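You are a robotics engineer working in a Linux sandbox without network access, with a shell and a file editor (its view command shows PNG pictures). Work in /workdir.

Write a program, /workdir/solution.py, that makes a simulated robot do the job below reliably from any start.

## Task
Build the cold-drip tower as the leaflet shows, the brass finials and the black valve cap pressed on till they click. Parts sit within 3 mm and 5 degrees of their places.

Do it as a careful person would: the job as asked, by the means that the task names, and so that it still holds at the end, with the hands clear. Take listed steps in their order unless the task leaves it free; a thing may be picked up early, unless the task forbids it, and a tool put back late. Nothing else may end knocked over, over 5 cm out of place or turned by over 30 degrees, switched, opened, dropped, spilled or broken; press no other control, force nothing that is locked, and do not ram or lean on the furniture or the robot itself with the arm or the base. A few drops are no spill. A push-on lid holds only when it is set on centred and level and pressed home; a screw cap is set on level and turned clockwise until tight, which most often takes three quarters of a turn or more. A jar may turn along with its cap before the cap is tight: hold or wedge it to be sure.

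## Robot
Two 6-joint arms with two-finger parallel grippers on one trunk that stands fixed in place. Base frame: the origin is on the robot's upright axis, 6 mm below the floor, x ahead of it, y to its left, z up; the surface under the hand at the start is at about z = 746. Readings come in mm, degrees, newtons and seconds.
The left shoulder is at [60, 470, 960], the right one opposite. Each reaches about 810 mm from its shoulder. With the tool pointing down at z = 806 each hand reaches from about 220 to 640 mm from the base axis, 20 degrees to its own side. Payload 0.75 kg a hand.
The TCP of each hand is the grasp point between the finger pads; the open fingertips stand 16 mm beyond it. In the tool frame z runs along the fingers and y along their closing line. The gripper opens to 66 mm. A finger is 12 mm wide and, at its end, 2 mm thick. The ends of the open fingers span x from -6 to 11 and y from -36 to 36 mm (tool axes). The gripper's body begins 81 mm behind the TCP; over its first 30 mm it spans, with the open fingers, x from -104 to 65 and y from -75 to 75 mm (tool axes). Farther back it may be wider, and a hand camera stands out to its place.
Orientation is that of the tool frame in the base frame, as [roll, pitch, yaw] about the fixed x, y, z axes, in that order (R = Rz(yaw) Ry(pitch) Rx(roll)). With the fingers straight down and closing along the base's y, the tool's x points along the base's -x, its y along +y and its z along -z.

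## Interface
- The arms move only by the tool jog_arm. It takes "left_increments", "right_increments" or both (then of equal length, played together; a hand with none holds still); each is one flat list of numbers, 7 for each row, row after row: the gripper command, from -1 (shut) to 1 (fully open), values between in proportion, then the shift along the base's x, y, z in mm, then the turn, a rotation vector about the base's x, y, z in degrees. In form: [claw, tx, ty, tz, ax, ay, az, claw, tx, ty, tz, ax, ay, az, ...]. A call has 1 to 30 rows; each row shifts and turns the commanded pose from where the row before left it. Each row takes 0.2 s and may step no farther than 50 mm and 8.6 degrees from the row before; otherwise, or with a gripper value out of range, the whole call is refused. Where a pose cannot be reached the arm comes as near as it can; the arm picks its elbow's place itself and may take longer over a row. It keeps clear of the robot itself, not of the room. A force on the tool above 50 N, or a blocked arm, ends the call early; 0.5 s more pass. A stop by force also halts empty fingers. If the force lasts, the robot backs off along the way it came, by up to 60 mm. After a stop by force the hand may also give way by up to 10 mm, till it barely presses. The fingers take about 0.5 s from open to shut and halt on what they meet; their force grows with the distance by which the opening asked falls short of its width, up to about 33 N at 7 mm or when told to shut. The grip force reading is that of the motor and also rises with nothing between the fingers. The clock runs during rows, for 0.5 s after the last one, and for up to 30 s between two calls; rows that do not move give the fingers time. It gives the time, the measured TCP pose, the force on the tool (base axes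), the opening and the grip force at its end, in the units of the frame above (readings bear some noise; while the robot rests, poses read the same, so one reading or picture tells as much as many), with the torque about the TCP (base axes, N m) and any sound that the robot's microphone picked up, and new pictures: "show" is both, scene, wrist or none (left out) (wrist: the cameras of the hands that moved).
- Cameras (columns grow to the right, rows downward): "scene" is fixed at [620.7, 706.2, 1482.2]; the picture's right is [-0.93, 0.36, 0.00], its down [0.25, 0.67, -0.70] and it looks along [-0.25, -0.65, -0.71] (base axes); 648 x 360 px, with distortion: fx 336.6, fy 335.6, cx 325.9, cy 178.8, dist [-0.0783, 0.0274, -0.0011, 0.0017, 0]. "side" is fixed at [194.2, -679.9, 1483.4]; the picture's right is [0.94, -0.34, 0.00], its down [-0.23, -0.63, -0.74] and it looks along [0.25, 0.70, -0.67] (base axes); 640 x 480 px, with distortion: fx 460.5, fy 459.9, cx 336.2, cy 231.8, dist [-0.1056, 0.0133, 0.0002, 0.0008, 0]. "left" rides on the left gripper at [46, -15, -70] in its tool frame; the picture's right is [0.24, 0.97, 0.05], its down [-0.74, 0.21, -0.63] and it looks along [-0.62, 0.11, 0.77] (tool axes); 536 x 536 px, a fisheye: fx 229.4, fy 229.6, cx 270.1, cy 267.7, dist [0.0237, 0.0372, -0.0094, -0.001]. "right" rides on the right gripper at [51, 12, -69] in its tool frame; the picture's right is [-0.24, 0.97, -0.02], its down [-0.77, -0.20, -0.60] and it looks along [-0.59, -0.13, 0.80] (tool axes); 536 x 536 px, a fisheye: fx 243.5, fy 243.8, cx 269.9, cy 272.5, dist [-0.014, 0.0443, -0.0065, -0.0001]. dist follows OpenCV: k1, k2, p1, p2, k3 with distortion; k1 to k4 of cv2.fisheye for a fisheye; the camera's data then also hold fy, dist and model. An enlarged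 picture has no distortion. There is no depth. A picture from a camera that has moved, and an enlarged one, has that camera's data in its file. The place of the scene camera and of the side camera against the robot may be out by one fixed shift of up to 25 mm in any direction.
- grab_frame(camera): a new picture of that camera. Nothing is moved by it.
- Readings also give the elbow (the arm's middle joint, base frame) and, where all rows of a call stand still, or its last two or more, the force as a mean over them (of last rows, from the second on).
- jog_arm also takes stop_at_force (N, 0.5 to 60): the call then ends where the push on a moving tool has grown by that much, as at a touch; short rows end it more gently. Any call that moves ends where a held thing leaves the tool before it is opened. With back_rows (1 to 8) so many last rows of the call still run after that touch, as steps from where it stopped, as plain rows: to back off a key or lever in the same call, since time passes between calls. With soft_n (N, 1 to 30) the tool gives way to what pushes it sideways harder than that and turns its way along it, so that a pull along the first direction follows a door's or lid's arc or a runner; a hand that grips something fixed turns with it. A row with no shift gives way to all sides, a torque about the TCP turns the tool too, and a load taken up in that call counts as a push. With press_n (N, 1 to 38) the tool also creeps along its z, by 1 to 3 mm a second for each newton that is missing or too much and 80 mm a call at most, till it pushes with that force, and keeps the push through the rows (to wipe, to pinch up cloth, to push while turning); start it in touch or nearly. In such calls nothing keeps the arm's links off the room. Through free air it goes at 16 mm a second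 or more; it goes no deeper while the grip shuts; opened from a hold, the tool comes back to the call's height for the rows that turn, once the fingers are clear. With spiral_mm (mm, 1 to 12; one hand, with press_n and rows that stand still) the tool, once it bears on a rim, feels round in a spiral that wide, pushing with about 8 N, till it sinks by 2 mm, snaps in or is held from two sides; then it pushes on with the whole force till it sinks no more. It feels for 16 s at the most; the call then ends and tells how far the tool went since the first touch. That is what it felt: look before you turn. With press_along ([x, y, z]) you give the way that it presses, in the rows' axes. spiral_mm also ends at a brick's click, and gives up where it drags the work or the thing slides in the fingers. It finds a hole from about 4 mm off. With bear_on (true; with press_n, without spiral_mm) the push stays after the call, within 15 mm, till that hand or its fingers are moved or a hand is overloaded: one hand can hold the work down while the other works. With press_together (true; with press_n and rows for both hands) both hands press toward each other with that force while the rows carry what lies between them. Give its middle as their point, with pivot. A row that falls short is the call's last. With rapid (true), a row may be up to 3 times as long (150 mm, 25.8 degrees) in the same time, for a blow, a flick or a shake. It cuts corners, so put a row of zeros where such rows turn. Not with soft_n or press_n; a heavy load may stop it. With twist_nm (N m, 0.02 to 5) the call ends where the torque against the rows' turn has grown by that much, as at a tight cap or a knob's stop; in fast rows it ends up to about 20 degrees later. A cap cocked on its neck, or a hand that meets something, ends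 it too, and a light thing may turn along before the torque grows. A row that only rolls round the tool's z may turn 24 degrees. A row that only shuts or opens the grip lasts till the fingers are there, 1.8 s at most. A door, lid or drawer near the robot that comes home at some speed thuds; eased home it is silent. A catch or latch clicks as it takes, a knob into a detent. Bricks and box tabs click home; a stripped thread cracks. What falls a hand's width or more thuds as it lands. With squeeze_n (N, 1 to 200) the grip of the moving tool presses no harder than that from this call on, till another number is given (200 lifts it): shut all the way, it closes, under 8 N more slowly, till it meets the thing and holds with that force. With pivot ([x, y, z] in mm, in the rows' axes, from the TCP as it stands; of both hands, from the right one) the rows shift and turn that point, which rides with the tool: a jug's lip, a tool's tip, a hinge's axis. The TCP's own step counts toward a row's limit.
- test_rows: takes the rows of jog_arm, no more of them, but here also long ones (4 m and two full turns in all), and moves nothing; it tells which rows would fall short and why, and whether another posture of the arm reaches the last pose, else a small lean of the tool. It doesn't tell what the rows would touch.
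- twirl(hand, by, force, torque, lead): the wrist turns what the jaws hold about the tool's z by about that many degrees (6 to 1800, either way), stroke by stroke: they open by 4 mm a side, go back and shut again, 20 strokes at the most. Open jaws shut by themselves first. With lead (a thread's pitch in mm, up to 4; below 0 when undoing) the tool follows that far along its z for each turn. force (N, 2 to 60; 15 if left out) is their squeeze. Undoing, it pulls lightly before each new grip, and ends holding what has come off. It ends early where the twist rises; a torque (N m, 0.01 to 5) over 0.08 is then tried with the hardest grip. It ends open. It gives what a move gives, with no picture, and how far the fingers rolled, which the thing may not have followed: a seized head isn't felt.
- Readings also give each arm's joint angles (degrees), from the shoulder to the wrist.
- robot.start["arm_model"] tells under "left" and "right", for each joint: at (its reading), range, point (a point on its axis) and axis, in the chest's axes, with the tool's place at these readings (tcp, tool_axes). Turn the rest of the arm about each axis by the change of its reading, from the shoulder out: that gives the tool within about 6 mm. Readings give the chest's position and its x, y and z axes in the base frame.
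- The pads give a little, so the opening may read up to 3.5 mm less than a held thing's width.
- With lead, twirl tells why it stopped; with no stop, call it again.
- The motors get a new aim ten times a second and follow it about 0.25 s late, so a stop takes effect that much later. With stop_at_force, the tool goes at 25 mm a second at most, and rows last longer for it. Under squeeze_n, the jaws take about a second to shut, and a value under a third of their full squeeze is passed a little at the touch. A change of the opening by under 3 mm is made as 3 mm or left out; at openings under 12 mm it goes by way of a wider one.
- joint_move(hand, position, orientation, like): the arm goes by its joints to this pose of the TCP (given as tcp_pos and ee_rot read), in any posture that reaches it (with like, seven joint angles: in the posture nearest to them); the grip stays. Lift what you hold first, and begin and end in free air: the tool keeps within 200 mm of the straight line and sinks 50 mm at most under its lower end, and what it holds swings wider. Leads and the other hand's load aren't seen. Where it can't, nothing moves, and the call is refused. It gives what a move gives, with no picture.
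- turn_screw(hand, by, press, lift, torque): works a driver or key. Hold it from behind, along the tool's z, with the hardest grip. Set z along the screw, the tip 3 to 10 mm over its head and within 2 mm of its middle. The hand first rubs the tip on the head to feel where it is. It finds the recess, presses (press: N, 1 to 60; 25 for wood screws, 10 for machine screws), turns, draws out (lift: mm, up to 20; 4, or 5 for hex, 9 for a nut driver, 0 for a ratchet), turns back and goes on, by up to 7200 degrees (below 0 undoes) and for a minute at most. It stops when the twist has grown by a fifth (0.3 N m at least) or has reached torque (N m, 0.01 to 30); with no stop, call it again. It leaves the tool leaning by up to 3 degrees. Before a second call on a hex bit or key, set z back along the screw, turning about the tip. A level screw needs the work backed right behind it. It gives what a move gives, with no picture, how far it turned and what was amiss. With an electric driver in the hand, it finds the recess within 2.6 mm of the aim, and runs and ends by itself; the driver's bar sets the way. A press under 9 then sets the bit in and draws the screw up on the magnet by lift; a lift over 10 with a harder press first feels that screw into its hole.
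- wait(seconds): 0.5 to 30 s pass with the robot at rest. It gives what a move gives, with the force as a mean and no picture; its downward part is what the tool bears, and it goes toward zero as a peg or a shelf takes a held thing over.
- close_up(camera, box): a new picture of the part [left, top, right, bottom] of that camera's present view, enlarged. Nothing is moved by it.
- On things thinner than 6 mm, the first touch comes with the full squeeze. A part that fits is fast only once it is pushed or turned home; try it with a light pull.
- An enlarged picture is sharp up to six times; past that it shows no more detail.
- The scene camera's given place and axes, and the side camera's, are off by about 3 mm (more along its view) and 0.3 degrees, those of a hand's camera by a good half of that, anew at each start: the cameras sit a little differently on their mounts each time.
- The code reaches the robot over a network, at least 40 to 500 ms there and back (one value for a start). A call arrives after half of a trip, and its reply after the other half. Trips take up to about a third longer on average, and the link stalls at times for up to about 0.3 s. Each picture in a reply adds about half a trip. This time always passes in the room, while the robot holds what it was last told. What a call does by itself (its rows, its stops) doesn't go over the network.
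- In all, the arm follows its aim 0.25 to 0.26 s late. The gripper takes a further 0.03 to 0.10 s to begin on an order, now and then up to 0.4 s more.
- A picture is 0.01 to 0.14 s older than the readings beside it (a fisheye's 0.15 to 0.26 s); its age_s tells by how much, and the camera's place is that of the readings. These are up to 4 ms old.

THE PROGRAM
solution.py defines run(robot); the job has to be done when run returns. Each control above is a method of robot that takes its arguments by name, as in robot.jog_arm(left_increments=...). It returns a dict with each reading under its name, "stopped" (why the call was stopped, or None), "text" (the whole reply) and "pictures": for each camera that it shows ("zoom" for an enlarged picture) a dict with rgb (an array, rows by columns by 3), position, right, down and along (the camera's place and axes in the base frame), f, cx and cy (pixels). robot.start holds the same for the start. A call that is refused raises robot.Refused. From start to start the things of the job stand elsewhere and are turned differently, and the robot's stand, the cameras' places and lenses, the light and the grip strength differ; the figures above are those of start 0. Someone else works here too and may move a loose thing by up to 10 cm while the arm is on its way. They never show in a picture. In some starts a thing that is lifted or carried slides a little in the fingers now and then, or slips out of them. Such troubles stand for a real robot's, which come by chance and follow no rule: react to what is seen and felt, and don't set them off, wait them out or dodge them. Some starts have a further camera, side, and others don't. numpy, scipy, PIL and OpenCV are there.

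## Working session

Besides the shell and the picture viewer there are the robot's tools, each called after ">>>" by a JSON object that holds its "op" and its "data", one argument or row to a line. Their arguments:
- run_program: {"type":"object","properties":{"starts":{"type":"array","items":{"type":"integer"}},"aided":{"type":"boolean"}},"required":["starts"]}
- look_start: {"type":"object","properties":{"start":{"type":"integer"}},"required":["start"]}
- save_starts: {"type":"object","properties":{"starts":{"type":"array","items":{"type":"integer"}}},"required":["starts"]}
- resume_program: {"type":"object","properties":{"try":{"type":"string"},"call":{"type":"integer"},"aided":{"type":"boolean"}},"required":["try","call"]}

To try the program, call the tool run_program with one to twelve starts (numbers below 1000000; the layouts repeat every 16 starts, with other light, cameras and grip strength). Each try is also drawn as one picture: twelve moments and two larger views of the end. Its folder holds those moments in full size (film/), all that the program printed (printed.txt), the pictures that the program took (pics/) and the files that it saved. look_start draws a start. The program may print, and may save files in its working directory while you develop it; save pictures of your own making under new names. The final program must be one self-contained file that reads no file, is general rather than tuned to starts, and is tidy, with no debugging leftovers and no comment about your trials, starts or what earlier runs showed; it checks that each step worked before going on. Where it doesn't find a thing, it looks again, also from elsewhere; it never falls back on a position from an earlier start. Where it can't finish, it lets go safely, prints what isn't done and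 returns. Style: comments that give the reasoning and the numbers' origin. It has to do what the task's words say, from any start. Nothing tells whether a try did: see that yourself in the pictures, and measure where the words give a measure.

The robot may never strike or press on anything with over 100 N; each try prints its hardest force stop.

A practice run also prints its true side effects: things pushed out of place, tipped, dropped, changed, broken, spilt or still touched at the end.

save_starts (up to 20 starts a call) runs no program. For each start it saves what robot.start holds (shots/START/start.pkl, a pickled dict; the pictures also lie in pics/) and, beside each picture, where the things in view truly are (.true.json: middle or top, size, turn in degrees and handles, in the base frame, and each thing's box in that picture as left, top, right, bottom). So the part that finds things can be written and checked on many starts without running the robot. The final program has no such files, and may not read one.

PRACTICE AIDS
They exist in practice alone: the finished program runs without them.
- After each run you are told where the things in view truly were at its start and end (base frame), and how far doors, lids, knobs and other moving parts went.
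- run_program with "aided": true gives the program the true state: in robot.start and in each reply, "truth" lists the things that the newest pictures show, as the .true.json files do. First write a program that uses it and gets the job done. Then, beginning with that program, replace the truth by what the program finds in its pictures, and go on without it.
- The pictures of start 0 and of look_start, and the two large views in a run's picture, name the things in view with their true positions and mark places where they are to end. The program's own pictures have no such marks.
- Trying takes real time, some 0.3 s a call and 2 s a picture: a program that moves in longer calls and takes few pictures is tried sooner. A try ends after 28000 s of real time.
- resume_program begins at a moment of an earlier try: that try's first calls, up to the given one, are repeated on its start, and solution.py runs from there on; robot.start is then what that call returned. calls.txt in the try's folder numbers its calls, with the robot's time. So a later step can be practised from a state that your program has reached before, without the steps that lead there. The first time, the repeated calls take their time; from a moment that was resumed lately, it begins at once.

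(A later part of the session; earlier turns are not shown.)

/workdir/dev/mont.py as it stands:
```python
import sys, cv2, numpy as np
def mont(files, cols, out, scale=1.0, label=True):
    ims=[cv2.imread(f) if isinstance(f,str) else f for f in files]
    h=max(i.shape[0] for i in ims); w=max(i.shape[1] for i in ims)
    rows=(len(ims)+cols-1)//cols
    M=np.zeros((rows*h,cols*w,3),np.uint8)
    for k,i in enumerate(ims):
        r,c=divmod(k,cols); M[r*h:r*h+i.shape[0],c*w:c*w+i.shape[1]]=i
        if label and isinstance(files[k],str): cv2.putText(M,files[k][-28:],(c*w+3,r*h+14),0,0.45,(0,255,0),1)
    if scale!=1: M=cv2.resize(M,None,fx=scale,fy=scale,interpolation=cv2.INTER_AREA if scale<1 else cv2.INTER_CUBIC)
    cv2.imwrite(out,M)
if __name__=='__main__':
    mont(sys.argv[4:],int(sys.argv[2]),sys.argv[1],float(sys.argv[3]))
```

```bash
cd /workdir
python3 - <<'E'
import json,glob,os,pickle
for s in list(range(32))+[1000,50001,700002,900003]:
    T={}
    for f in glob.glob(f'shots/{s}/pics/*.true.json'):
        for t in json.load(open(f))['things']:
            T[(t['name'],tuple(t.get('centre',t.get('top',[]))))]=t
    d=pickle.load(open(f'shots/{s}/start.pkl','rb'))
    P=d['pictures']
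    b=[t for k,t in T.items() if k[0]=='drip tower base'][0]
    print(s,s%16,b['centre'],b['size'],b['yaw'],'side' in P,P['scene']['position'],P['scene']['f'],P['scene']['rgb'].shape[:2],P['left']['f'],P['left']['rgb'].shape[:2],[(t['name'],t['tilt']) for t in T.values() if t['tilt']],len(T), [round(x) for x in d['left_tcp_pos']+d['right_tcp_pos']])
E
pip list 2>/dev/null | head -40; which gcc g++
```

```text
0 0 [481.0, 73.0, 757.0] [154.0, 140.0, 22.0] 71.0 True [ 620.7  706.2 1482.2] 336.6 (360, 648) 229.4 (536, 536) [] 16 [320, 151, 1033, 273, -93, 1084]
1 1 [443.0, -43.0, 743.0] [158.0, 143.0, 23.0] -90.0 True [ 142.6  668.3 1780. ] 471.1 (360, 648) 217.5 (536, 536) [('tower shelf', 7), ('tank lid', 13)] 16 [353, 684, 1016, 368, -196, 1034]
2 2 [520.0, 74.0, 748.0] [178.0, 161.0, 26.0] -85.0 True [ 132.6  527.6 1665.7] 328.4 (360, 648) 235.9 (536, 536) [] 16 [384, 230, 994, 278, -76, 1082]
3 3 [365.0, -56.0, 752.0] [168.0, 152.0, 24.0] -100.0 True [ 241.  1046.  1560.3] 472.8 (360, 648) 226.3 (536, 536) [] 16 [341, 92, 1018, 394, -469, 1013]
4 4 [591.0, -47.0, 755.0] [172.0, 156.0, 25.0] -106.0 True [ 147.2  871.4 1602.5] 360.3 (360, 648) 231.6 (536, 536) [] 16 [342, 699, 1030, 320, -149, 1021]
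5 5 [467.0, -9.0, 762.0] [169.0, 153.0, 24.0] -71.0 True [ 758.3  474.4 1600.9] 329.5 (360, 648) 234.8 (536, 536) [('tower shelf', 7)] 16 [396, 129, 966, 386, -156, 967]
6 6 [494.0, -70.0, 751.0] [175.0, 158.0, 25.0] -116.0 True [ 835.2  903.9 1492.4] 463.5 (360, 648) 241.6 (536, 536) [] 16 [344, 696, 1036, 357, -217, 1055]
7 7 [436.0, -61.0, 742.0] [160.0, 145.0, 23.0] -86.0 True [ 516.4  641.7 1503.6] 343.4 (360, 648) 221.0 (536, 536) [('tower shelf', 7)] 16 [331, 121, 1013, 435, -272, 1013]
8 8 [477.0, 97.0, 743.0] [163.0, 148.0, 24.0] -79.0 True [ 280.2 -728.8 1394.3] 346.3 (360, 648) 225.9 (536, 536) [] 16 [431, 355, 980, 341, -86, 1002]
9 9 [563.0, 156.0, 749.0] [163.0, 148.0, 23.0] -59.0 True [ 406.9 -742.9 1866.4] 422.9 (360, 648) 217.1 (536, 536) [] 16 [348, 231, 1007, 341, -88, 1034]
10 10 [515.0, -5.0, 748.0] [178.0, 162.0, 26.0] -77.0 True [ 787.3 1147.5 1786.6] 472.8 (360, 648) 224.1 (536, 536) [] 16 [348, 690, 1022, 359, -211, 1037]
11 11 [593.0, 38.0, 751.0] [168.0, 153.0, 24.0] -119.0 True [-262.1 -381.3 1415.1] 469.1 (360, 648) 224.4 (536, 536) [] 16 [325, 720, 1064, 313, -163, 1086]
12 12 [522.0, -82.0, 752.0] [166.0, 151.0, 24.0] -8.0 True [ -78.8 1010.5 1848.8] 463.5 (360, 648) 229.5 (536, 536) [] 16 [373, 652, 997, 429, -289, 993]
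13 13 [433.0, 9.0, 746.0] [154.0, 139.0, 22.0] -78.0 True [ 276.   792.8 1366.5] 375.7 (360, 648) 229.2 (536, 536) [] 16 [328, 129, 1043, 321, -146, 1022]
14 14 [515.0, -5.0, 750.0] [170.0, 154.0, 24.0] -122.0 True [ 147.   743.1 1427.8] 384.2 (360, 648) 215.5 (536, 536) [] 16 [330, 126, 1022, 378, -175, 979]
15 15 [445.0, 23.0, 749.0] [156.0, 141.0, 22.0] 110.0 True [ 775.1  497.8 1648.1] 360.7 (360, 648) 253.4 (536, 536) [] 16 [367, 200, 980, 333, -116, 1034]
16 0 [481.0, 73.0, 757.0] [154.0, 140.0, 22.0] 71.0 True [ 609.4  940.7 1760.7] 454.3 (360, 648) 218.3 (536, 536) [] 16 [356, 220, 1056, 341, -86, 986]
17 1 [443.0, -43.0, 743.0] [158.0, 143.0, 23.0] -90.0 True [ 354.8  942.6 1558.2] 458.9 (360, 648) 233.8 (536, 536) [('tower shelf', 7), ('tank lid', 12)] 16 [352, 683, 975, 373, -186, 1004]
18 2 [520.0, 74.0, 748.0] [178.0, 161.0, 26.0] -85.0 True [ 241.2  634.8 1619. ] 320.5 (360, 648) 240.4 (536, 536) [] 16 [323, 143, 1018, 329, -125, 1008]
19 3 [365.0, -56.0, 752.0] [168.0, 152.0, 24.0] -100.0 True [ 184.5  707.8 1749.9] 422.2 (360, 648) 236.0 (536, 536) [] 16 [349, 687, 988, 499, -469, 991]
20 4 [591.0, -47.0, 755.0] [172.0, 156.0, 25.0] -106.0 True [ 246.9  941.8 1553.9] 463.6 (360, 648) 228.9 (536, 536) [] 16 [341, 698, 1017, 357, -216, 1056]
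21 5 [467.0, -9.0, 762.0] [169.0, 153.0, 24.0] -71.0 True [ 396.7 -902.9 1415.5] 314.1 (360, 648) 230.9 (536, 536) [('tower shelf', 7)] 16 [328, 130, 1036, 318, -154, 1024]
22 6 [494.0, -70.0, 751.0] [175.0, 158.0, 25.0] -116.0 True [ 122.4 1116.4 1822.9] 472.8 (360, 648) 229.1 (536, 536) [] 16 [344, 695, 1018, 298, -190, 1087]
23 7 [436.0, -61.0, 742.0] [160.0, 145.0, 23.0] -86.0 True [ 112.5 -862.  1376.7] 456.7 (360, 648) 224.6 (536, 536) [('tower shelf', 7)] 16 [276, 86, 1068, 306, -175, 1069]
24 8 [477.0, 97.0, 743.0] [163.0, 148.0, 24.0] -79.0 True [ 173.  -728.6 1363.3] 394.6 (360, 648) 237.8 (536, 536) [] 16 [452, 367, 1012, 287, -21, 1007]
25 9 [563.0, 156.0, 749.0] [163.0, 148.0, 23.0] -59.0 True [  -7.6  639.7 1947.9] 428.4 (360, 648) 224.4 (536, 536) [] 16 [355, 219, 1018, 342, -84, 1019]
26 10 [515.0, -5.0, 748.0] [178.0, 162.0, 26.0] -77.0 True [ 278.6  814.9 1643.8] 434.0 (360, 648) 247.8 (536, 536) [] 16 [347, 689, 972, 263, -117, 1082]
27 11 [593.0, 38.0, 751.0] [168.0, 153.0, 24.0] -119.0 True [ 219.8  760.4 1726.7] 401.1 (360, 648) 222.9 (536, 536) [] 16 [324, 719, 1039, 331, -122, 1049]
28 12 [522.0, -82.0, 752.0] [166.0, 151.0, 24.0] -8.0 True [ 444.9 -834.2 1521.5] 295.5 (360, 648) 239.6 (536, 536) [] 16 [374, 653, 1029, 348, -230, 1015]
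29 13 [433.0, 9.0, 746.0] [154.0, 139.0, 22.0] -78.0 True [ 417.   606.6 1605.6] 345.8 (360, 648) 219.4 (536, 536) [] 16 [381, 169, 977, 275, -85, 1058]
30 14 [515.0, -5.0, 750.0] [170.0, 154.0, 24.0] -122.0 True [ 284.1  789.3 1394. ] 376.0 (360, 648) 247.9 (536, 536) [] 16 [332, 118, 1025, 315, -160, 1073]
31 15 [445.0, 23.0, 749.0] [156.0, 141.0, 22.0] 110.0 True [   5.6  783.9 1868.7] 451.0 (360, 648) 223.0 (536, 536) [] 16 [360, 211, 1010, 275, -84, 1058]
1000 8 [477.0, 97.0, 743.0] [163.0, 148.0, 24.0] -79.0 True [ 277.2 -758.5 1342.1] 358.1 (360, 648) 225.4 (536, 536) [] 16 [366, 296, 977, 284, -45, 1029]
50001 1 [443.0, -43.0, 743.0] [158.0, 143.0, 23.0] -90.0 True [  71.4  821.8 1623.9] 342.0 (360, 648) 236.2 (536, 536) [('tower shelf', 7), ('tank lid', 13)] 16 [352, 684, 1016, 376, -250, 1046]
700002 2 [520.0, 74.0, 748.0] [178.0, 161.0, 26.0] -85.0 True [  70.4  970.9 1735.3] 458.8 (360, 648) 241.0 (536, 536) [] 16 [306, 178, 1077, 336, -105, 1045]
900003 3 [365.0, -56.0, 752.0] [168.0, 152.0, 24.0] -100.0 True [-342.5 -738.8 1814.1] 463.5 (360, 648) 217.7 (536, 536) [] 16 [350, 687, 1025, 395, -469, 1035]which: no gcc in (/usr/local/sbin:/usr/local/bin:/usr/sbin:/usr/bin:/sbin:/bin)
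which: no g++ in (/usr/local/sbin:/usr/local/bin:/usr/sbin:/usr/bin:/sbin:/bin)
```

```bash
cd /workdir
cat > solution.py <<'E'
import numpy as np, time
np.set_printoptions(precision=2,suppress=True,linewidth=200)
def run(robot):
    s=robot.start
    cmd=np.array(s['left_tcp_pos'],float)
    def jog(rows,tag='',**k):
        nonlocal cmd
        rows=np.array(rows,float).reshape(-1,7)
        t=time.time()
        r=robot.jog_arm(left_increments=rows.ravel().tolist(),**k)
        cmd=cmd+rows[:,1:4].sum(0)
        print(tag,'t',r['time'],'cmd',cmd,'err',np.array(r['left_tcp_pos'])-cmd,'pos',r['left_tcp_pos'],'rot',r['left_ee_rot'],'F',r['left_ft_force'],'q',r['left_joint angles'],r['stopped'],'%.2f'%(time.time()-t))
        return r
    z=[1,0,0,0,0,0,0]
    r=jog([z]); print(r['text'])
    jog([z])
    jog([[1,30,-10,-20,0,0,0]]*5,'big')
    jog([z]);jog([z]*5)
    r=robot.wait(seconds=3); print(r['text'])
    for ax in range(3):
        for sg in (1,-1):
            for i in range(8):
                row=list(z); row[1+ax]=sg*1.0
                jog([row],'ax%d %d'%(ax,sg))
    # decaying dither
    for rep in range(4):
        jog([[1,(-1)**rep*20,(-1)**(rep//2)*20,(-1)**rep*10,0,0,0]],'move')
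        pts=[np.array([1,1,1])*8*(-0.8)**k for k in range(14)]+[np.zeros(3)]
        d=np.diff(np.array([np.zeros(3)]+pts),axis=0)
        rows=[]
        for x in d: rows+= [[1,*x,0,0,0],z]
        jog(rows,'dither')
    r=robot.test_rows(left_increments=[1,200,-200,100,0,0,0]); print(r)
    r=robot.test_rows(left_increments=[1,20,-20,10,0,0,0]); print(r)
E
```

```text
(no output)
```

>>> {"op": "run_program", "data": {
  "starts": [0]
}}

```text
start 0: the program ran to its end; ended at 86 s after 64 calls; force stops 0; side effects: none; picture: runs/004_start0/film.png
truly, at the start (base frame, mm): drip tower base middle [481.0, 73.0, 757.0], turned 71.0 degrees; dark post middle [501.0, 466.0, 813.0], turned 48.0 degrees; pale post middle [427.0, 460.0, 815.0], turned 156.0 degrees; dark post middle [507.0, 415.0, 813.0], turned -68.0 degrees; pale post middle [443.0, 390.0, 815.0], turned 86.0 degrees; dark post middle [513.0, 364.0, 813.0], turned 170.0 degrees; pale post middle [435.0, 350.0, 815.0], turned -112.0 degrees; tower shelf middle [336.0, 385.0, 777.0], turned -83.0 degrees; tower shelf middle [478.0, -255.0, 777.0], turned -66.0 degrees; drip carafe middle [556.0, -80.0, 797.0], turned -130.0 degrees; grounds cylinder middle [483.0, -114.0, 793.0], turned -163.0 degrees; drip sieve middle [495.0, 282.0, 787.0], turned -176.0 degrees; shower dish middle [401.0, -145.0, 769.0], turned 62.0 degrees; water tank middle [592.0, -157.0, 800.0], turned 13.0 degrees; valve stem middle [454.0, 315.0, 803.0], turned 12.0 degrees; tank lid middle [500.0, -391.0, 754.0], turned 46.0 degrees
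truly, at the end (base frame, mm): drip tower base middle [481.0, 73.0, 757.0], turned 71.0 degrees; dark post middle [501.0, 466.0, 813.0], turned 48.0 degrees; pale post middle [427.0, 460.0, 815.0], turned 156.0 degrees; dark post middle [507.0, 415.0, 813.0], turned -68.0 degrees; pale post middle [443.0, 390.0, 815.0], turned 86.0 degrees; dark post middle [513.0, 364.0, 813.0], turned 170.0 degrees; pale post middle [435.0, 350.0, 815.0], turned -112.0 degrees; tower shelf middle [336.0, 385.0, 777.0], turned -83.0 degrees; tower shelf middle [478.0, -255.0, 777.0], turned -66.0 degrees; drip carafe middle [556.0, -80.0, 797.0], turned -130.0 degrees; grounds cylinder middle [483.0, -114.0, 793.0], turned -163.0 degrees; drip sieve middle [495.0, 282.0, 787.0], turned -176.0 degrees; shower dish middle [401.0, -145.0, 769.0], turned 62.0 degrees; water tank middle [592.0, -157.0, 800.0], turned 13.0 degrees; valve stem middle [454.0, 315.0, 803.0], turned 12.0 degrees; tank lid middle [500.0, -391.0, 754.0], turned 46.0 degrees
x2 -1 t 54.6 cmd [469.5 101.3 933.2] err [-0.2  1.3  0.3] pos [469.3, 102.6, 933.5] rot [179.4, -0.7, 179.8] F [-2.6, 1.3, 0.0] q [41.9, 44.7, 0.0, 45.0, 0.0, 91.3, 41.7] None 0.53
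move t 55.5 cmd [489.5 121.3 943.2] err [-0.3  2.9 -1.4] pos [489.2, 124.2, 941.8] rot [179.5, -0.7, -179.8] F [-5.4, 4.2, -1.3] q [38.9, 45.1, 0.0, 42.6, 0.0, 93.2, 39.0] None 0.55
dither t 62.2 cmd [489.5 121.3 943.2] err [-1.1  0.3 -6.1] pos [488.4, 121.6, 937.1] rot [179.2, -1.0, 179.8] F [2.6, -2.4, 1.2] q [39.1, 46.0, 0.0, 41.8, 0.0, 93.6, 38.8] None 3.39
move t 63.3 cmd [469.5 141.3 933.2] err [ -2.1  -1.2 -13.2] pos [467.4, 140.1, 920.0] rot [178.6, -1.7, 179.8] F [6.5, -5.6, 0.2] q [39.0, 38.8, 0.0, 58.3, 0.0, 85.2, 38.7] None 0.79
dither t 70.0 cmd [469.5 141.3 933.2] err [ -2.3   1.  -14.7] pos [467.2, 142.3, 918.5] rot [178.5, -1.9, 179.8] F [1.3, -1.9, -1.2] q [38.8, 38.6, 0.0, 58.9, 0.0, 84.9, 38.6] None 3.34
move t 70.9 cmd [489.5 121.3 943.2] err [-0.5  2.3 -2.6] pos [489.0, 123.6, 940.6] rot [179.4, -0.7, 179.8] F [-4.6, 3.8, -1.3] q [38.9, 45.2, 0.0, 42.6, 0.0, 93.1, 38.7] None 0.68
dither t 77.6 cmd [489.5 121.3 943.2] err [-1.7  0.4 -8.7] pos [487.8, 121.7, 934.5] rot [179.0, -1.3, 179.8] F [-3.4, 2.6, -2.1] q [39.1, 46.2, 0.0, 42.1, 0.0, 93.5, 38.9] None 3.30
move t 78.6 cmd [469.5 101.3 933.2] err [ -3.   -1.4 -14.2] pos [466.5, 99.9, 919.0] rot [178.5, -1.7, 179.4] F [5.5, -6.3, 0.6] q [42.3, 46.1, 0.0, 45.1, 0.0, 91.1, 41.6] None 0.67
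dither t 85.3 cmd [469.5 101.3 933.2] err [ -2.1   1.  -15.4] pos [467.4, 102.3, 917.8] rot [178.4, -1.8, 179.8] F [2.2, -2.7, -0.7] q [42.1, 46.0, 0.0, 45.5, 0.0, 90.9, 41.8] None 3.22
{'stopped': None, 'text': 'left hand would fall short: row 1 (row 1: the arm is stretched; short by 274.0 mm and 0.0 degrees; no clear posture reaches the last pose from here)', 'left hand would fall short': 'row 1 (row 1: the arm is stretched; short by 274.0 mm and 0.0 degrees; no clear posture reaches the last pose from here)', 'pictures': {}}
{'stopped': None, 'text': 'left hand would fall short: row 1 (row 1: the arm is stretched; short by 4.0 mm and 0.0 degrees; no clear posture reaches the last pose from here; it does with the tool turned by [-11.0, -11.0, 0.0] degrees about the base axes)', 'left hand would fall short': 'row 1 (row 1: the arm is stretched; short by 4.0 mm and 0.0 degrees; no clear posture reaches the last pose from here; it does with the tool turned by [-11.0, -11.0, 0.0] degrees about the base axes)', 'pictures': {}}
```

```bash
cd /workdir; cat $(ls -d runs/* | tail -1)/printed.txt | cut -c1-230
```

```text
 t 1.5 cmd [ 319.5  151.3 1033.2] err [0. 0. 0.] pos [319.5, 151.3, 1033.2] rot [179.2, -0.6, 179.8] F [-1.1, -0.2, 0.3] q [50.9, 10.8, 0.0, 81.3, 0.0, 88.9, 50.6] None 0.85
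time: 1.5
left_tcp_pos: [319.5, 151.3, 1033.2]
left_ee_rot: [179.2, -0.6, 179.8]
left_ft_force: [-1.1, -0.2, 0.3]
left_mean force: [0.05, 0.07, 0.2]
left_torque: [-0.03, 0.03, 0.04]
left_grip_width: 66.0
left_finger_force: 0.0
left_joint angles: [50.9, 10.8, 0.0, 81.3, 0.0, 88.9, 50.6]
left_elbow: [132.0, 381.0, 1244.0]
right_tcp_pos: [272.8, -93.5, 1083.6]
right_ee_rot: [-178.9, -0.5, -179.8]
right_ft_force: [-2.5, -3.0, -2.6]
right_mean force: [-1.8, -3.1, -2.37]
right_torque: [0.07, -0.1, -0.04]
right_grip_width: 66.0
right_finger_force: 0.0
right_joint angles: [60.5, 16.3, 0.0, 63.7, 0.0, 101.2, 60.2]
right_elbow: [129.9, -347.3, 1231.0]
left joints allow a turn about the tool's z of: [220.0, -120.0]
chest position: [-0.2, -0.1, 960.0]
chest axes: [[1.0, 0.0, 0.0], [0.0, 1.0, 0.0], [0.0, 0.0, 1.0]]
 t 2.3 cmd [ 319.5  151.3 1033.2] err [0. 0. 0.] pos [319.5, 151.3, 1033.2] rot [179.2, -0.6, 179.8] F [-0.8, -0.9, -0.4] q [50.9, 10.8, 0.0, 81.3, 0.0, 88.9, 50.6] None 0.50
big t 4.0 cmd [469.5 101.3 933.2] err [-2.   1.8 -1.2] pos [467.5, 103.1, 932.0] rot [179.3, -0.8, -180.0] F [-5.7, 4.9, -1.6] q [42.0, 44.2, 0.0, 46.1, 0.0, 90.7, 41.9] None 0.98
 t 4.9 cmd [469.5 101.3 933.2] err [-1.3  1.6 -1.5] pos [468.2, 102.9, 931.7] rot [179.4, -0.7, 179.9] F [-5.4, 4.5, -1.0] q [42.0, 44.4, 0.0, 45.8, 0.0, 90.8, 41.9] None 0.56
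 t 6.6 cmd [469.5 101.3 933.2] err [-1.3  1.6 -1.5] pos [468.2, 102.9, 931.7] rot [179.4, -0.7, 179.9] F [-5.1, 5.6, -1.8] q [42.0, 44.4, 0.0, 45.8, 0.0, 90.8, 41.9] None 0.94
time: 10.3
left_tcp_pos: [468.2, 102.9, 931.7]
left_ee_rot: [179.4, -0.7, 179.9]
left_ft_force: [-6.0, 4.7, -0.4]
left_mean force: [-5.52, 4.92, -1.2]
left_torque: [-0.04, -0.04, -0.01]
left_grip_width: 66.0
left_finger_force: 0.1
left_joint angles: [42.0, 44.4, 0.0, 45.8, 0.0, 90.8, 41.9]
left_elbow: [248.0, 301.1, 1132.1]
right_tcp_pos: [272.8, -93.5, 1083.7]
right_ee_rot: [-178.9, -0.5, -179.8]
right_ft_force: [-2.2, -3.6, -2.3]
right_mean force: [-1.86, -3.18, -2.42]
right_torque: [0.05, -0.1, -0.02]
right_grip_width: 66.0
right_finger_force: 0.1
right_joint angles: [60.5, 16.3, 0.0, 63.7, 0.0, 101.2, 60.2]
right_elbow: [129.9, -347.3, 1231.0]
chest position: [-0.2, -0.1, 960.0]
chest axes: [[1.0, 0.0, 0.0], [0.0, 1.0, 0.0], [0.0, 0.0, 1.0]]
ax0 1 t 11.3 cmd [470.5 101.3 933.2] err [-1.6  0.5 -1. ] pos [468.9, 101.8, 932.2] rot [179.4, -0.7, 179.9] F [-5.0, 5.0, -1.3] q [42.0, 44.8, 0.0, 45.0, 0.0, 91.1, 41.9] None 0.55
ax0 1 t 12.2 cmd [471.5 101.3 933.2] err [-1.8 -0.3 -1.1] pos [469.7, 101.0, 932.1] rot [179.4, -0.6, 179.8] F [-6.2, 4.9, -1.0] q [42.0, 45.1, 0.0, 44.5, 0.0, 91.3, 41.8] None 0.53
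ax0 1 t 13.1 cmd [472.5 101.3 933.2] err [-2.7 -0.4 -1. ] pos [469.8, 100.9, 932.2] rot [179.4, -0.6, 179.8] F [-3.2, 4.0, 0.0] q [42.0, 45.1, 0.0, 44.5, 0.0, 91.3, 41.7] None 0.71
ax0 1 t 13.9 cmd [473.5 101.3 933.2] err [-3.1 -0.7 -1.3] pos [470.4, 100.6, 931.9] rot [179.4, -0.6, 179.8] F [-5.7, 4.8, -1.8] q [42.0, 45.3, 0.0, 44.0, 0.0, 91.5, 41.7] None 0.52
ax0 1 t 14.9 cmd [474.5 101.3 933.2] err [-2.6  0.1 -1.4] pos [471.9, 101.4, 931.8] rot [179.4, -0.6, 179.8] F [-5.1, 4.3, -1.6] q [41.8, 45.5, 0.0, 43.9, 0.0, 91.6, 41.6] None 0.57
ax0 1 t 15.8 cmd [475.5 101.3 933.2] err [-3.   0.1 -1.7] pos [472.5, 101.4, 931.5] rot [179.4, -0.7, 179.8] F [-5.0, 5.5, -1.4] q [41.8, 45.8, 0.0, 43.3, 0.0, 91.8, 41.5] None 0.51
ax0 1 t 16.7 cmd [476.5 101.3 933.2] err [-3.1 -0.4 -1.3] pos [473.4, 100.9, 931.9] rot [179.4, -0.7, 179.8] F [-5.9, 5.5, -0.9] q [41.7, 46.2, 0.0, 42.5, 0.0, 92.3, 41.5] None 0.50
ax0 1 t 17.6 cmd [477.5 101.3 933.2] err [-3.5 -0.4 -1.7] pos [474.0, 100.9, 931.5] rot [179.4, -0.7, 179.8] F [-6.2, 5.6, -1.8] q [41.7, 46.4, 0.0, 42.2, 0.0, 92.4, 41.4] None 0.53
ax0 -1 t 18.6 cmd [476.5 101.3 933.2] err [-2.5 -0.4 -1.7] pos [474.0, 100.9, 931.5] rot [179.4, -0.7, 179.8] F [-5.3, 4.9, -1.3] q [41.7, 46.4, 0.0, 42.2, 0.0, 92.4, 41.4] None 0.75
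ax0 -1 t 19.5 cmd [475.5 101.3 933.2] err [-1.4 -0.4 -1.7] pos [474.1, 100.9, 931.5] rot [179.4, -0.7, 179.8] F [0.3, 1.1, -0.1] q [41.7, 46.4, 0.0, 42.2, 0.0, 92.4, 41.4] None 0.49
ax0 -1 t 20.4 cmd [474.5 101.3 933.2] err [-0.6  0.1 -3.4] pos [473.9, 101.4, 929.8] rot [179.2, -0.9, 179.8] F [2.9, -2.8, 1.2] q [41.7, 46.4, 0.0, 42.5, 0.0, 92.3, 41.4] None 0.51
ax0 -1 t 21.3 cmd [473.5 101.3 933.2] err [-0.3  0.2 -5.1] pos [473.2, 101.5, 928.1] rot [179.1, -1.0, 179.8] F [3.6, -3.0, 2.1] q [41.7, 46.4, 0.0, 42.9, 0.0, 92.1, 41.4] None 0.54
ax0 -1 t 22.2 cmd [472.5 101.3 933.2] err [ 0.2  0.7 -7.4] pos [472.7, 102.0, 925.8] rot [179.0, -1.1, 179.8] F [4.1, -4.2, 1.4] q [41.7, 46.4, 0.0, 43.3, 0.0, 91.8, 41.4] None 0.52
ax0 -1 t 23.1 cmd [471.5 101.3 933.2] err [  0.3   1.4 -11.1] pos [471.8, 102.7, 922.1] rot [178.7, -1.4, 179.8] F [5.4, -5.3, 2.0] q [41.7, 46.4, 0.0, 44.0, 0.0, 91.5, 41.5] None 0.51
ax0 -1 t 24.2 cmd [470.5 101.3 933.2] err [  0.2   2.1 -14.1] pos [470.7, 103.4, 919.1] rot [178.5, -1.6, 179.8] F [5.2, -4.7, 0.5] q [41.7, 46.4, 0.0, 44.6, 0.0, 91.3, 41.5] None 0.81
ax0 -1 t 25.2 cmd [469.5 101.3 933.2] err [ -0.3   1.4 -15.7] pos [469.2, 102.7, 917.5] rot [178.4, -1.8, 179.8] F [7.6, -6.2, 0.1] q [41.9, 46.4, 0.0, 44.9, 0.0, 91.1, 41.7] None 0.55
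ax1 1 t 26.0 cmd [469.5 102.3 933.2] err [ -0.8   0.9 -15.5] pos [468.7, 103.2, 917.7] rot [178.4, -1.8, 179.8] F [7.1, -6.2, 0.2] q [41.9, 46.2, 0.0, 45.2, 0.0, 91.0, 41.7] None 0.52
ax1 1 t 27.0 cmd [469.5 103.3 933.2] err [ -1.6   0.5 -15.8] pos [467.9, 103.8, 917.4] rot [178.4, -1.8, 179.8] F [7.3, -6.2, 1.2] q [41.9, 45.8, 0.0, 45.9, 0.0, 90.6, 41.7] None 0.54
ax1 1 t 27.9 cmd [469.5 104.3 933.2] err [ -1.6  -0.5 -15.6] pos [467.9, 103.8, 917.6] rot [178.4, -1.8, 179.8] F [7.1, -5.8, -0.2] q [41.9, 45.8, 0.0, 45.9, 0.0, 90.6, 41.7] None 0.56
ax1 1 t 28.8 cmd [469.5 105.3 933.2] err [ -2.   -1.1 -15.7] pos [467.5, 104.2, 917.5] rot [178.4, -1.8, 179.8] F [7.5, -6.9, -0.2] q [41.9, 45.6, 0.0, 46.3, 0.0, 90.5, 41.6] None 0.56
ax1 1 t 29.8 cmd [469.5 106.3 933.2] err [ -2.1  -0.9 -15.7] pos [467.4, 105.4, 917.5] rot [178.4, -1.7, 179.8] F [5.4, -6.6, 0.7] q [41.8, 45.4, 0.0, 46.8, 0.0, 90.2, 41.5] None 0.75
ax1 1 t 30.8 cmd [469.5 107.3 933.2] err [ -2.5  -0.3 -14.8] pos [467.0, 107.0, 918.4] rot [178.5, -1.7, 179.8] F [6.7, -6.3, -0.4] q [41.7, 44.9, 0.0, 47.6, 0.0, 89.9, 41.4] None 0.63
ax1 1 t 31.7 cmd [469.5 108.3 933.2] err [ -2.5  -1.3 -14.9] pos [467.0, 107.0, 918.3] rot [178.5, -1.7, 179.8] F [6.7, -6.4, 0.8] q [41.7, 44.9, 0.0, 47.6, 0.0, 89.9, 41.4] None 0.56
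ax1 1 t 32.6 cmd [469.5 109.3 933.2] err [ -2.1  -1.2 -15.1] pos [467.4, 108.1, 918.1] rot [178.5, -1.7, 179.8] F [6.8, -6.3, 0.1] q [41.6, 44.7, 0.0, 47.9, 0.0, 89.7, 41.3] None 0.52
ax1 -1 t 33.5 cmd [469.5 108.3 933.2] err [ -2.2  -0.1 -15.2] pos [467.3, 108.2, 918.0] rot [178.5, -1.7, 179.8] F [0.9, -0.9, -1.8] q [41.6, 44.6, 0.0, 48.1, 0.0, 89.7, 41.3] None 0.50
ax1 -1 t 34.5 cmd [469.5 107.3 933.2] err [ -2.2   0.9 -15.1] pos [467.3, 108.2, 918.1] rot [178.5, -1.7, 179.8] F [-0.9, 0.6, -1.9] q [41.6, 44.6, 0.0, 48.0, 0.0, 89.7, 41.3] None 0.51
ax1 -1 t 35.4 cmd [469.5 106.3 933.2] err [ -1.6   1.6 -13.8] pos [467.9, 107.9, 919.4] rot [178.6, -1.6, 179.8] F [-2.3, 1.3, -1.7] q [41.6, 44.6, 0.0, 47.8, 0.0, 89.8, 41.3] None 0.78
ax1 -1 t 36.3 cmd [469.5 105.3 933.2] err [ -1.2   1.9 -11.7] pos [468.3, 107.2, 921.5] rot [178.7, -1.4, 179.8] F [-2.5, 2.1, -1.2] q [41.6, 44.6, 0.0, 47.4, 0.0, 89.9, 41.3] None 0.55
ax1 -1 t 37.2 cmd [469.5 104.3 933.2] err [ -1.1   2.7 -11.2] pos [468.4, 107.0, 922.0] rot [178.8, -1.4, 179.8] F [-3.1, 1.7, -1.4] q [41.6, 44.6, 0.0, 47.3, 0.0, 90.0, 41.4] None 0.54
ax1 -1 t 38.1 cmd [469.5 103.3 933.2] err [-1.2  2.2 -8.2] pos [468.3, 105.5, 925.0] rot [178.9, -1.2, 179.8] F [-3.6, 3.1, -1.9] q [41.7, 44.6, 0.0, 46.8, 0.0, 90.3, 41.5] None 0.55
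ax1 -1 t 39.1 cmd [469.5 102.3 933.2] err [-0.5  2.6 -6.2] pos [469.0, 104.9, 927.0] rot [179.1, -1.0, 179.8] F [-4.2, 4.5, -3.1] q [41.8, 44.6, 0.0, 46.4, 0.0, 90.4, 41.5] None 0.62
ax1 -1 t 40.0 cmd [469.5 101.3 933.2] err [-0.5  3.5 -5.4] pos [469.0, 104.8, 927.8] rot [179.1, -1.0, 179.8] F [-3.5, 4.6, -1.5] q [41.8, 44.6, 0.0, 46.2, 0.0, 90.5, 41.5] None 0.53
ax2 1 t 41.0 cmd [469.5 101.3 934.2] err [-0.6  1.8 -2.6] pos [468.9, 103.1, 931.6] rot [179.3, -0.7, 179.8] F [-4.5, 5.5, -2.2] q [41.9, 44.6, 0.0, 45.5, 0.0, 90.9, 41.7] None 0.70
ax2 1 t 41.9 cmd [469.5 101.3 935.2] err [-0.6  1.8 -3.6] pos [468.9, 103.1, 931.6] rot [179.3, -0.8, 179.8] F [-3.9, 3.6, 0.1] q [41.9, 44.6, 0.0, 45.5, 0.0, 91.0, 41.6] None 0.49
ax2 1 t 42.8 cmd [469.5 101.3 936.2] err [-0.6  1.6 -2.5] pos [468.9, 102.9, 933.7] rot [179.3, -0.7, 179.8] F [-6.0, 4.7, -0.8] q [41.9, 44.6, 0.0, 45.1, 0.0, 91.3, 41.7] None 0.50
ax2 1 t 43.7 cmd [469.5 101.3 937.2] err [-0.4  1.5 -1.7] pos [469.1, 102.8, 935.5] rot [179.4, -0.7, 179.8] F [-5.5, 4.7, -0.8] q [41.9, 44.6, 0.0, 44.8, 0.0, 91.5, 41.7] None 0.47
ax2 1 t 44.6 cmd [469.5 101.3 938.2] err [-0.4  1.5 -1.2] pos [469.1, 102.8, 937.0] rot [179.4, -0.7, 179.8] F [-5.0, 5.5, -1.5] q [41.9, 44.6, 0.0, 44.5, 0.0, 91.9, 41.7] None 0.50
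ax2 1 t 45.5 cmd [469.5 101.3 939.2] err [-0.3  1.7 -1.7] pos [469.2, 103.0, 937.5] rot [179.4, -0.7, 179.8] F [-5.0, 5.0, -1.9] q [41.9, 44.6, 0.0, 44.4, 0.0, 92.0, 41.7] None 0.49
ax2 1 t 46.4 cmd [469.5 101.3 940.2] err [-0.4  1.9 -2.4] pos [469.1, 103.2, 937.8] rot [179.4, -0.7, 179.8] F [-4.9, 5.1, -1.0] q [41.9, 44.6, 0.0, 44.3, 0.0, 92.1, 41.7] None 0.75
ax2 1 t 47.3 cmd [469.5 101.3 941.2] err [-0.9  1.9 -2.5] pos [468.6, 103.2, 938.7] rot [179.3, -0.8, 179.8] F [-5.7, 5.1, -1.2] q [41.9, 44.6, 0.0, 44.2, 0.0, 92.3, 41.7] None 0.52
ax2 -1 t 48.2 cmd [469.5 101.3 940.2] err [-0.2  1.5 -0.9] pos [469.3, 102.8, 939.3] rot [179.4, -0.7, 179.8] F [-5.3, 3.2, -1.4] q [41.9, 44.7, 0.0, 43.9, 0.0, 92.4, 41.7] None 0.53
ax2 -1 t 49.1 cmd [469.5 101.3 939.2] err [0.1 1.2 0.1] pos [469.6, 102.5, 939.3] rot [179.4, -0.6, 179.8] F [1.3, -0.3, 1.6] q [41.9, 44.7, 0.0, 43.9, 0.0, 92.3, 41.7] None 0.55
ax2 -1 t 50.0 cmd [469.5 101.3 938.2] err [ 0.   1.2 -0.9] pos [469.5, 102.5, 937.3] rot [179.4, -0.6, 179.8] F [1.7, -1.5, 2.3] q [41.9, 44.7, 0.0, 44.2, 0.0, 92.0, 41.6] None 0.51
ax2 -1 t 51.0 cmd [469.5 101.3 937.2] err [-0.1  1.2 -1.4] pos [469.4, 102.5, 935.8] rot [179.4, -0.6, 179.8] F [2.2, -1.4, 2.1] q [41.9, 44.7, 0.0, 44.5, 0.0, 91.7, 41.6] None 0.61
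ax2 -1 t 51.9 cmd [469.5 101.3 936.2] err [ 0.   1.1 -1.7] pos [469.5, 102.4, 934.5] rot [179.4, -0.7, 179.8] F [2.3, -1.8, 1.5] q [41.9, 44.7, 0.0, 44.8, 0.0, 91.4, 41.6] None 0.75
ax2 -1 t 52.8 cmd [469.5 101.3 935.2] err [-0.2  1.3 -1.6] pos [469.3, 102.6, 933.6] rot [179.4, -0.7, 179.8] F [2.3, -1.3, 1.4] q [41.9, 44.7, 0.0, 45.0, 0.0, 91.3, 41.6] None 0.52
ax2 -1 t 53.7 cmd [469.5 101.3 934.2] err [-0.3  1.3 -0.7] pos [469.2, 102.6, 933.5] rot [179.4, -0.7, 179.8] F [-3.2, 3.8, -0.3] q [41.9, 44.7, 0.0, 45.0, 0.0, 91.3, 41.7] None 0.52
ax2 -1 t 54.6 cmd [469.5 101.3 933.2] err [-0.2  1.3  0.3] pos [469.3, 102.6, 933.5] rot [179.4, -0.7, 179.8] F [-2.6, 1.3, 0.0] q [41.9, 44.7, 0.0, 45.0, 0.0, 91.3, 41.7] None 0.53
move t 55.5 cmd [489.5 121.3 943.2] err [-0.3  2.9 -1.4] pos [489.2, 124.2, 941.8] rot [179.5, -0.7, -179.8] F [-5.4, 4.2, -1.3] q [38.9, 45.1, 0.0, 42.6, 0.0, 93.2, 39.0] None 0.55
dither t 62.2 cmd [489.5 121.3 943.2] err [-1.1  0.3 -6.1] pos [488.4, 121.6, 937.1] rot [179.2, -1.0, 179.8] F [2.6, -2.4, 1.2] q [39.1, 46.0, 0.0, 41.8, 0.0, 93.6, 38.8] None 3.39
move t 63.3 cmd [469.5 141.3 933.2] err [ -2.1  -1.2 -13.2] pos [467.4, 140.1, 920.0] rot [178.6, -1.7, 179.8] F [6.5, -5.6, 0.2] q [39.0, 38.8, 0.0, 58.3, 0.0, 85.2, 38.7] None 0.79
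dither t 70.0 cmd [469.5 141.3 933.2] err [ -2.3   1.  -14.7] pos [467.2, 142.3, 918.5] rot [178.5, -1.9, 179.8] F [1.3, -1.9, -1.2] q [38.8, 38.6, 0.0, 58.9, 0.0, 84.9, 38.6] None 3.34
move t 70.9 cmd [489.5 121.3 943.2] err [-0.5  2.3 -2.6] pos [489.0, 123.6, 940.6] rot [179.4, -0.7, 179.8] F [-4.6, 3.8, -1.3] q [38.9, 45.2, 0.0, 42.6, 0.0, 93.1, 38.7] None 0.68
dither t 77.6 cmd [489.5 121.3 943.2] err [-1.7  0.4 -8.7] pos [487.8, 121.7, 934.5] rot [179.0, -1.3, 179.8] F [-3.4, 2.6, -2.1] q [39.1, 46.2, 0.0, 42.1, 0.0, 93.5, 38.9] None 3.30
move t 78.6 cmd [469.5 101.3 933.2] err [ -3.   -1.4 -14.2] pos [466.5, 99.9, 919.0] rot [178.5, -1.7, 179.4] F [5.5, -6.3, 0.6] q [42.3, 46.1, 0.0, 45.1, 0.0, 91.1, 41.6] None 0.67
dither t 85.3 cmd [469.5 101.3 933.2] err [ -2.1   1.  -15.4] pos [467.4, 102.3, 917.8] rot [178.4, -1.8, 179.8] F [2.2, -2.7, -0.7] q [42.1, 46.0, 0.0, 45.5, 0.0, 90.9, 41.8] None 3.22
{'stopped': None, 'text': 'left hand would fall short: row 1 (row 1: the arm is stretched; short by 274.0 mm and 0.0 degrees; no clear posture reaches the last pose from here)', 'left hand would fall short': 'row 1 (row 1: the arm
{'stopped': None, 'text': 'left hand would fall short: row 1 (row 1: the arm is stretched; short by 4.0 mm and 0.0 degrees; no clear posture reaches the last pose from here; it does with the tool turned by [-11.0, -11.0, 0.0] degr
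```

```bash
cd /workdir
mkdir -p src; cat > src/a_geom.py <<'E'
import cv2
import numpy as np
from scipy.spatial.transform import Rotation

DEG = np.pi / 180
UP = np.array([0.0, 0.0, 1.0])


# ---------------------------------------------------------------- poses (4 x 4 matrices, mm)

def rot(vector):
    return cv2.Rodrigues(np.asarray(vector, float))[0]


def rotvec(matrix):
    return Rotation.from_matrix(matrix).as_rotvec()


def pose(position=(0, 0, 0), rotation=None):
    T = np.eye(4)
    T[:3, 3] = position
    if rotation is not None:
        T[:3, :3] = rotation
    return T


def inv(T):
    return pose(-T[:3, :3].T @ T[:3, 3], T[:3, :3].T)


def apply(T, points):
    return np.asarray(points, float) @ T[:3, :3].T + T[:3, 3]


def nudge(T, twist):
    """T shifted by twist[:3] and turned by twist[3:], both in its own axes."""
    return T @ pose(twist[:3], rot(twist[3:]))


def between(A, B):
    """The twist that nudges A onto B."""
    D = inv(A) @ B
    return np.r_[D[:3, 3], rotvec(D[:3, :3])]


def unit(v):
    v = np.asarray(v, float)
    return v / np.maximum(np.linalg.norm(v, axis=-1, keepdims=True), 1e-9)


def heading(angle):
    return np.array([np.cos(angle), np.sin(angle), 0.0])


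def wrap(angle, period=2 * np.pi):
    return (angle + period / 2) % period - period / 2


def tool_rotation(azimuth, lean):
    """Fingers leaning from straight down toward the azimuth, closing level, camera beneath."""
    z = heading(azimuth) * np.sin(lean) - UP * np.cos(lean)
    y = heading(azimuth + np.pi / 2)
    return np.column_stack([np.cross(y, z), y, z])


# ---------------------------------------------------------------- kinematics

class Chain:
    """One arm's six joints; link lengths are taken from the robot's own arm model."""

    def __init__(self, start, side):
        model = start["arm_model"][side]
        points = np.array(model["point"]) + np.round(start["chest position"])
        used = [0, 1, 3, 4, 5, 6]                       # the third reading is a dummy joint
        mirror = np.sign(model["axis"][0][2])           # the left arm counts its rolls backward
        self.signs = np.array([mirror, 1, 1, mirror, 1, mirror])
        self.limits = np.array(model["range"])[used] * DEG
        self.shoulder = points[1]
        self.upper = np.linalg.norm(points[3] - points[1])
        self.fore = np.linalg.norm(points[5] - points[3])
        self.hand = np.linalg.norm(np.array(model["tcp"]) - model["point"][5])
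        self.crook = np.arctan2(60, 300)                # the upper arm's kink, from the same model

    def frames(self, q):
        """Each joint's point and axis, and the tool's pose."""
        R1 = rot([0, 0, q[0]])
        elbow = self.shoulder + R1 @ rot([0, q[1] + self.crook, 0]) @ UP * self.upper
        R3 = R1 @ rot([0, q[1] + q[2], 0])
        wrist = elbow + R3[:, 2] * self.fore
        R4 = R3 @ rot([0, 0, q[3]])
        R6 = R4 @ rot([0, q[4], 0]) @ rot([0, 0, q[5]])
        points = np.array([self.shoulder, self.shoulder, elbow, wrist, wrist, wrist])
        axes = np.array([UP, R1[:, 1], R1[:, 1], R3[:, 2], R4[:, 1], R6[:, 2]])
        return points, axes, pose(wrist + R6[:, 2] * self.hand, R6)

    def forward(self, q):
        return self.frames(q)[2]

    def inverse(self, T):
        """Joint angles with the elbow up and the wrist bent downward, or None out of reach."""
        d = T[:3, 3] - T[:3, 2] * self.hand - self.shoulder
        reach = np.linalg.norm(d)
        cosine = (reach ** 2 - self.upper ** 2 - self.fore ** 2) / (2 * self.upper * self.fore)
        if abs(cosine) >= 1:
            return None
        bend = np.arccos(cosine)
        q1 = np.arctan2(d[1], d[0])
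        q2 = (np.arctan2(np.hypot(d[0], d[1]), d[2]) - self.crook
              - np.arctan2(self.fore * np.sin(bend), self.upper + self.fore * cosine))
        q3 = bend + self.crook
        W = (rot([0, 0, q1]) @ rot([0, q2 + q3, 0])).T @ T[:3, :3]
        return np.array([q1, q2, q3, np.arctan2(W[1, 2], W[0, 2]),
                         np.arccos(np.clip(W[2, 2], -1, 1)), np.arctan2(W[2, 1], -W[2, 0])])


def read_pose(reply, side):
    turn = Rotation.from_euler("xyz", reply[side + "_ee_rot"], degrees=True)
    return pose(reply[side + "_tcp_pos"], turn.as_matrix())


# ---------------------------------------------------------------- cameras

def camera_pose(picture):
    axes = np.column_stack([picture["right"], picture["down"], picture["along"]])
    u, _, vt = np.linalg.svd(axes)
    return pose(picture["position"], u @ vt)


class Lens:
    """Projection between a camera's own axes and its pixels (OpenCV's models)."""

    def __init__(self, picture):
        self.f = np.array([picture["f"], picture.get("fy", picture["f"])], float)
        self.centre = np.array([picture["cx"], picture["cy"]], float)
        self.model = picture.get("model")
        self.dist = np.array(picture.get("dist", np.zeros(5)), float)
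        self.size = np.array(picture["rgb"].shape[1::-1])

    def project(self, points):
        points = np.asarray(points, float)
        k = self.dist
        if self.model == "fisheye":
            r = np.maximum(np.hypot(points[..., 0], points[..., 1]), 1e-9)
            t = np.minimum(np.arctan2(r, points[..., 2]), 1.6)
            t2 = t * t
            flat = points[..., :2] * (t * (1 + t2 * (k[0] + t2 * (k[1] + t2 * (k[2] + t2 * k[3])))) / r)[..., None]
        else:
            flat = points[..., :2] / np.maximum(points[..., 2:], 1e-3)
            if self.model:
                x, y = flat[..., 0], flat[..., 1]
                r2 = np.minimum(x * x + y * y, 2.0)
                g = 1 + r2 * (k[0] + r2 * (k[1] + r2 * k[4]))
                flat = np.stack([x * g + 2 * k[2] * x * y + k[3] * (r2 + 2 * x * x),
                                 y * g + k[2] * (r2 + 2 * y * y) + 2 * k[3] * x * y], -1)
        return flat * self.f + self.centre

    def rays(self, pixels):
        pixels = np.asarray(pixels, float).reshape(-1, 1, 2)
        K = np.array([[self.f[0], 0, self.centre[0]], [0, self.f[1], self.centre[1]], [0, 0, 1]])
        undistort = cv2.fisheye.undistortPoints if self.model == "fisheye" else cv2.undistortPoints
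        flat = undistort(pixels, K, self.dist).reshape(-1, 2)
        return unit(np.column_stack([flat, np.ones(len(flat))]))


E
cat > dev/t1.py <<'E'
exec(open('src/a_geom.py').read())
import pickle,json
np.set_printoptions(precision=2,suppress=True,linewidth=200)
from scipy.optimize import least_squares
for s in range(0,20):
    d=pickle.load(open(f'shots/{s}/start.pkl','rb'))
    for side in('left','right'):
        ch=Chain(d,side); T=read_pose(d,side); q=ch.inverse(T)
        qr=np.array(d[side+'_joint angles'])[[0,1,3,4,5,6]]
        p=d['pictures'][side]; C=camera_pose(p); L=Lens(p)
        th=json.load(open(f'shots/{s}/pics/000_{side}.true.json'))['things']
        th=[t for t in th if min(t['box'])>1 and max(t['box'])<534]
        def res(x):
            Ci=inv(nudge(T,x)@inv(T)@C); out=[]
            for t in th:
                c=np.array([[a,b,e] for a in(-.5,.5) for b in(-.5,.5) for e in(-.5,.5)])*t['size']
                c=c@rot([0,0,t['yaw']*DEG]).T+t['centre']
                u=L.project(apply(Ci,c)); out+=list(np.r_[u.min(0),u.max(0)]-t['box'])
            return np.array(out)
        r=least_squares(res,np.zeros(6),loss='soft_l1')
        print(s,side,'dq',np.abs(q*ch.signs/DEG-qr).max().round(2),'mount',(inv(T)@C)[:3,3],(inv(T)@C)[:3,2],len(th),'rms0 %.1f rms %.1f'%(res(np.zeros(6)).std(),r.fun.std()),r.x[:3],r.x[3:]/DEG, np.round([ch.upper,ch.fore,ch.hand],1),d['chest position'])
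E
python3 dev/t1.py
```

```text
Traceback (most recent call last):
  File "/workdir/dev/t1.py", line 12, in <module>
    th=[t for t in th if min(t['box'])>1 and max(t['box'])<534]
                             ~^^^^^^^
KeyError: 'box'
```

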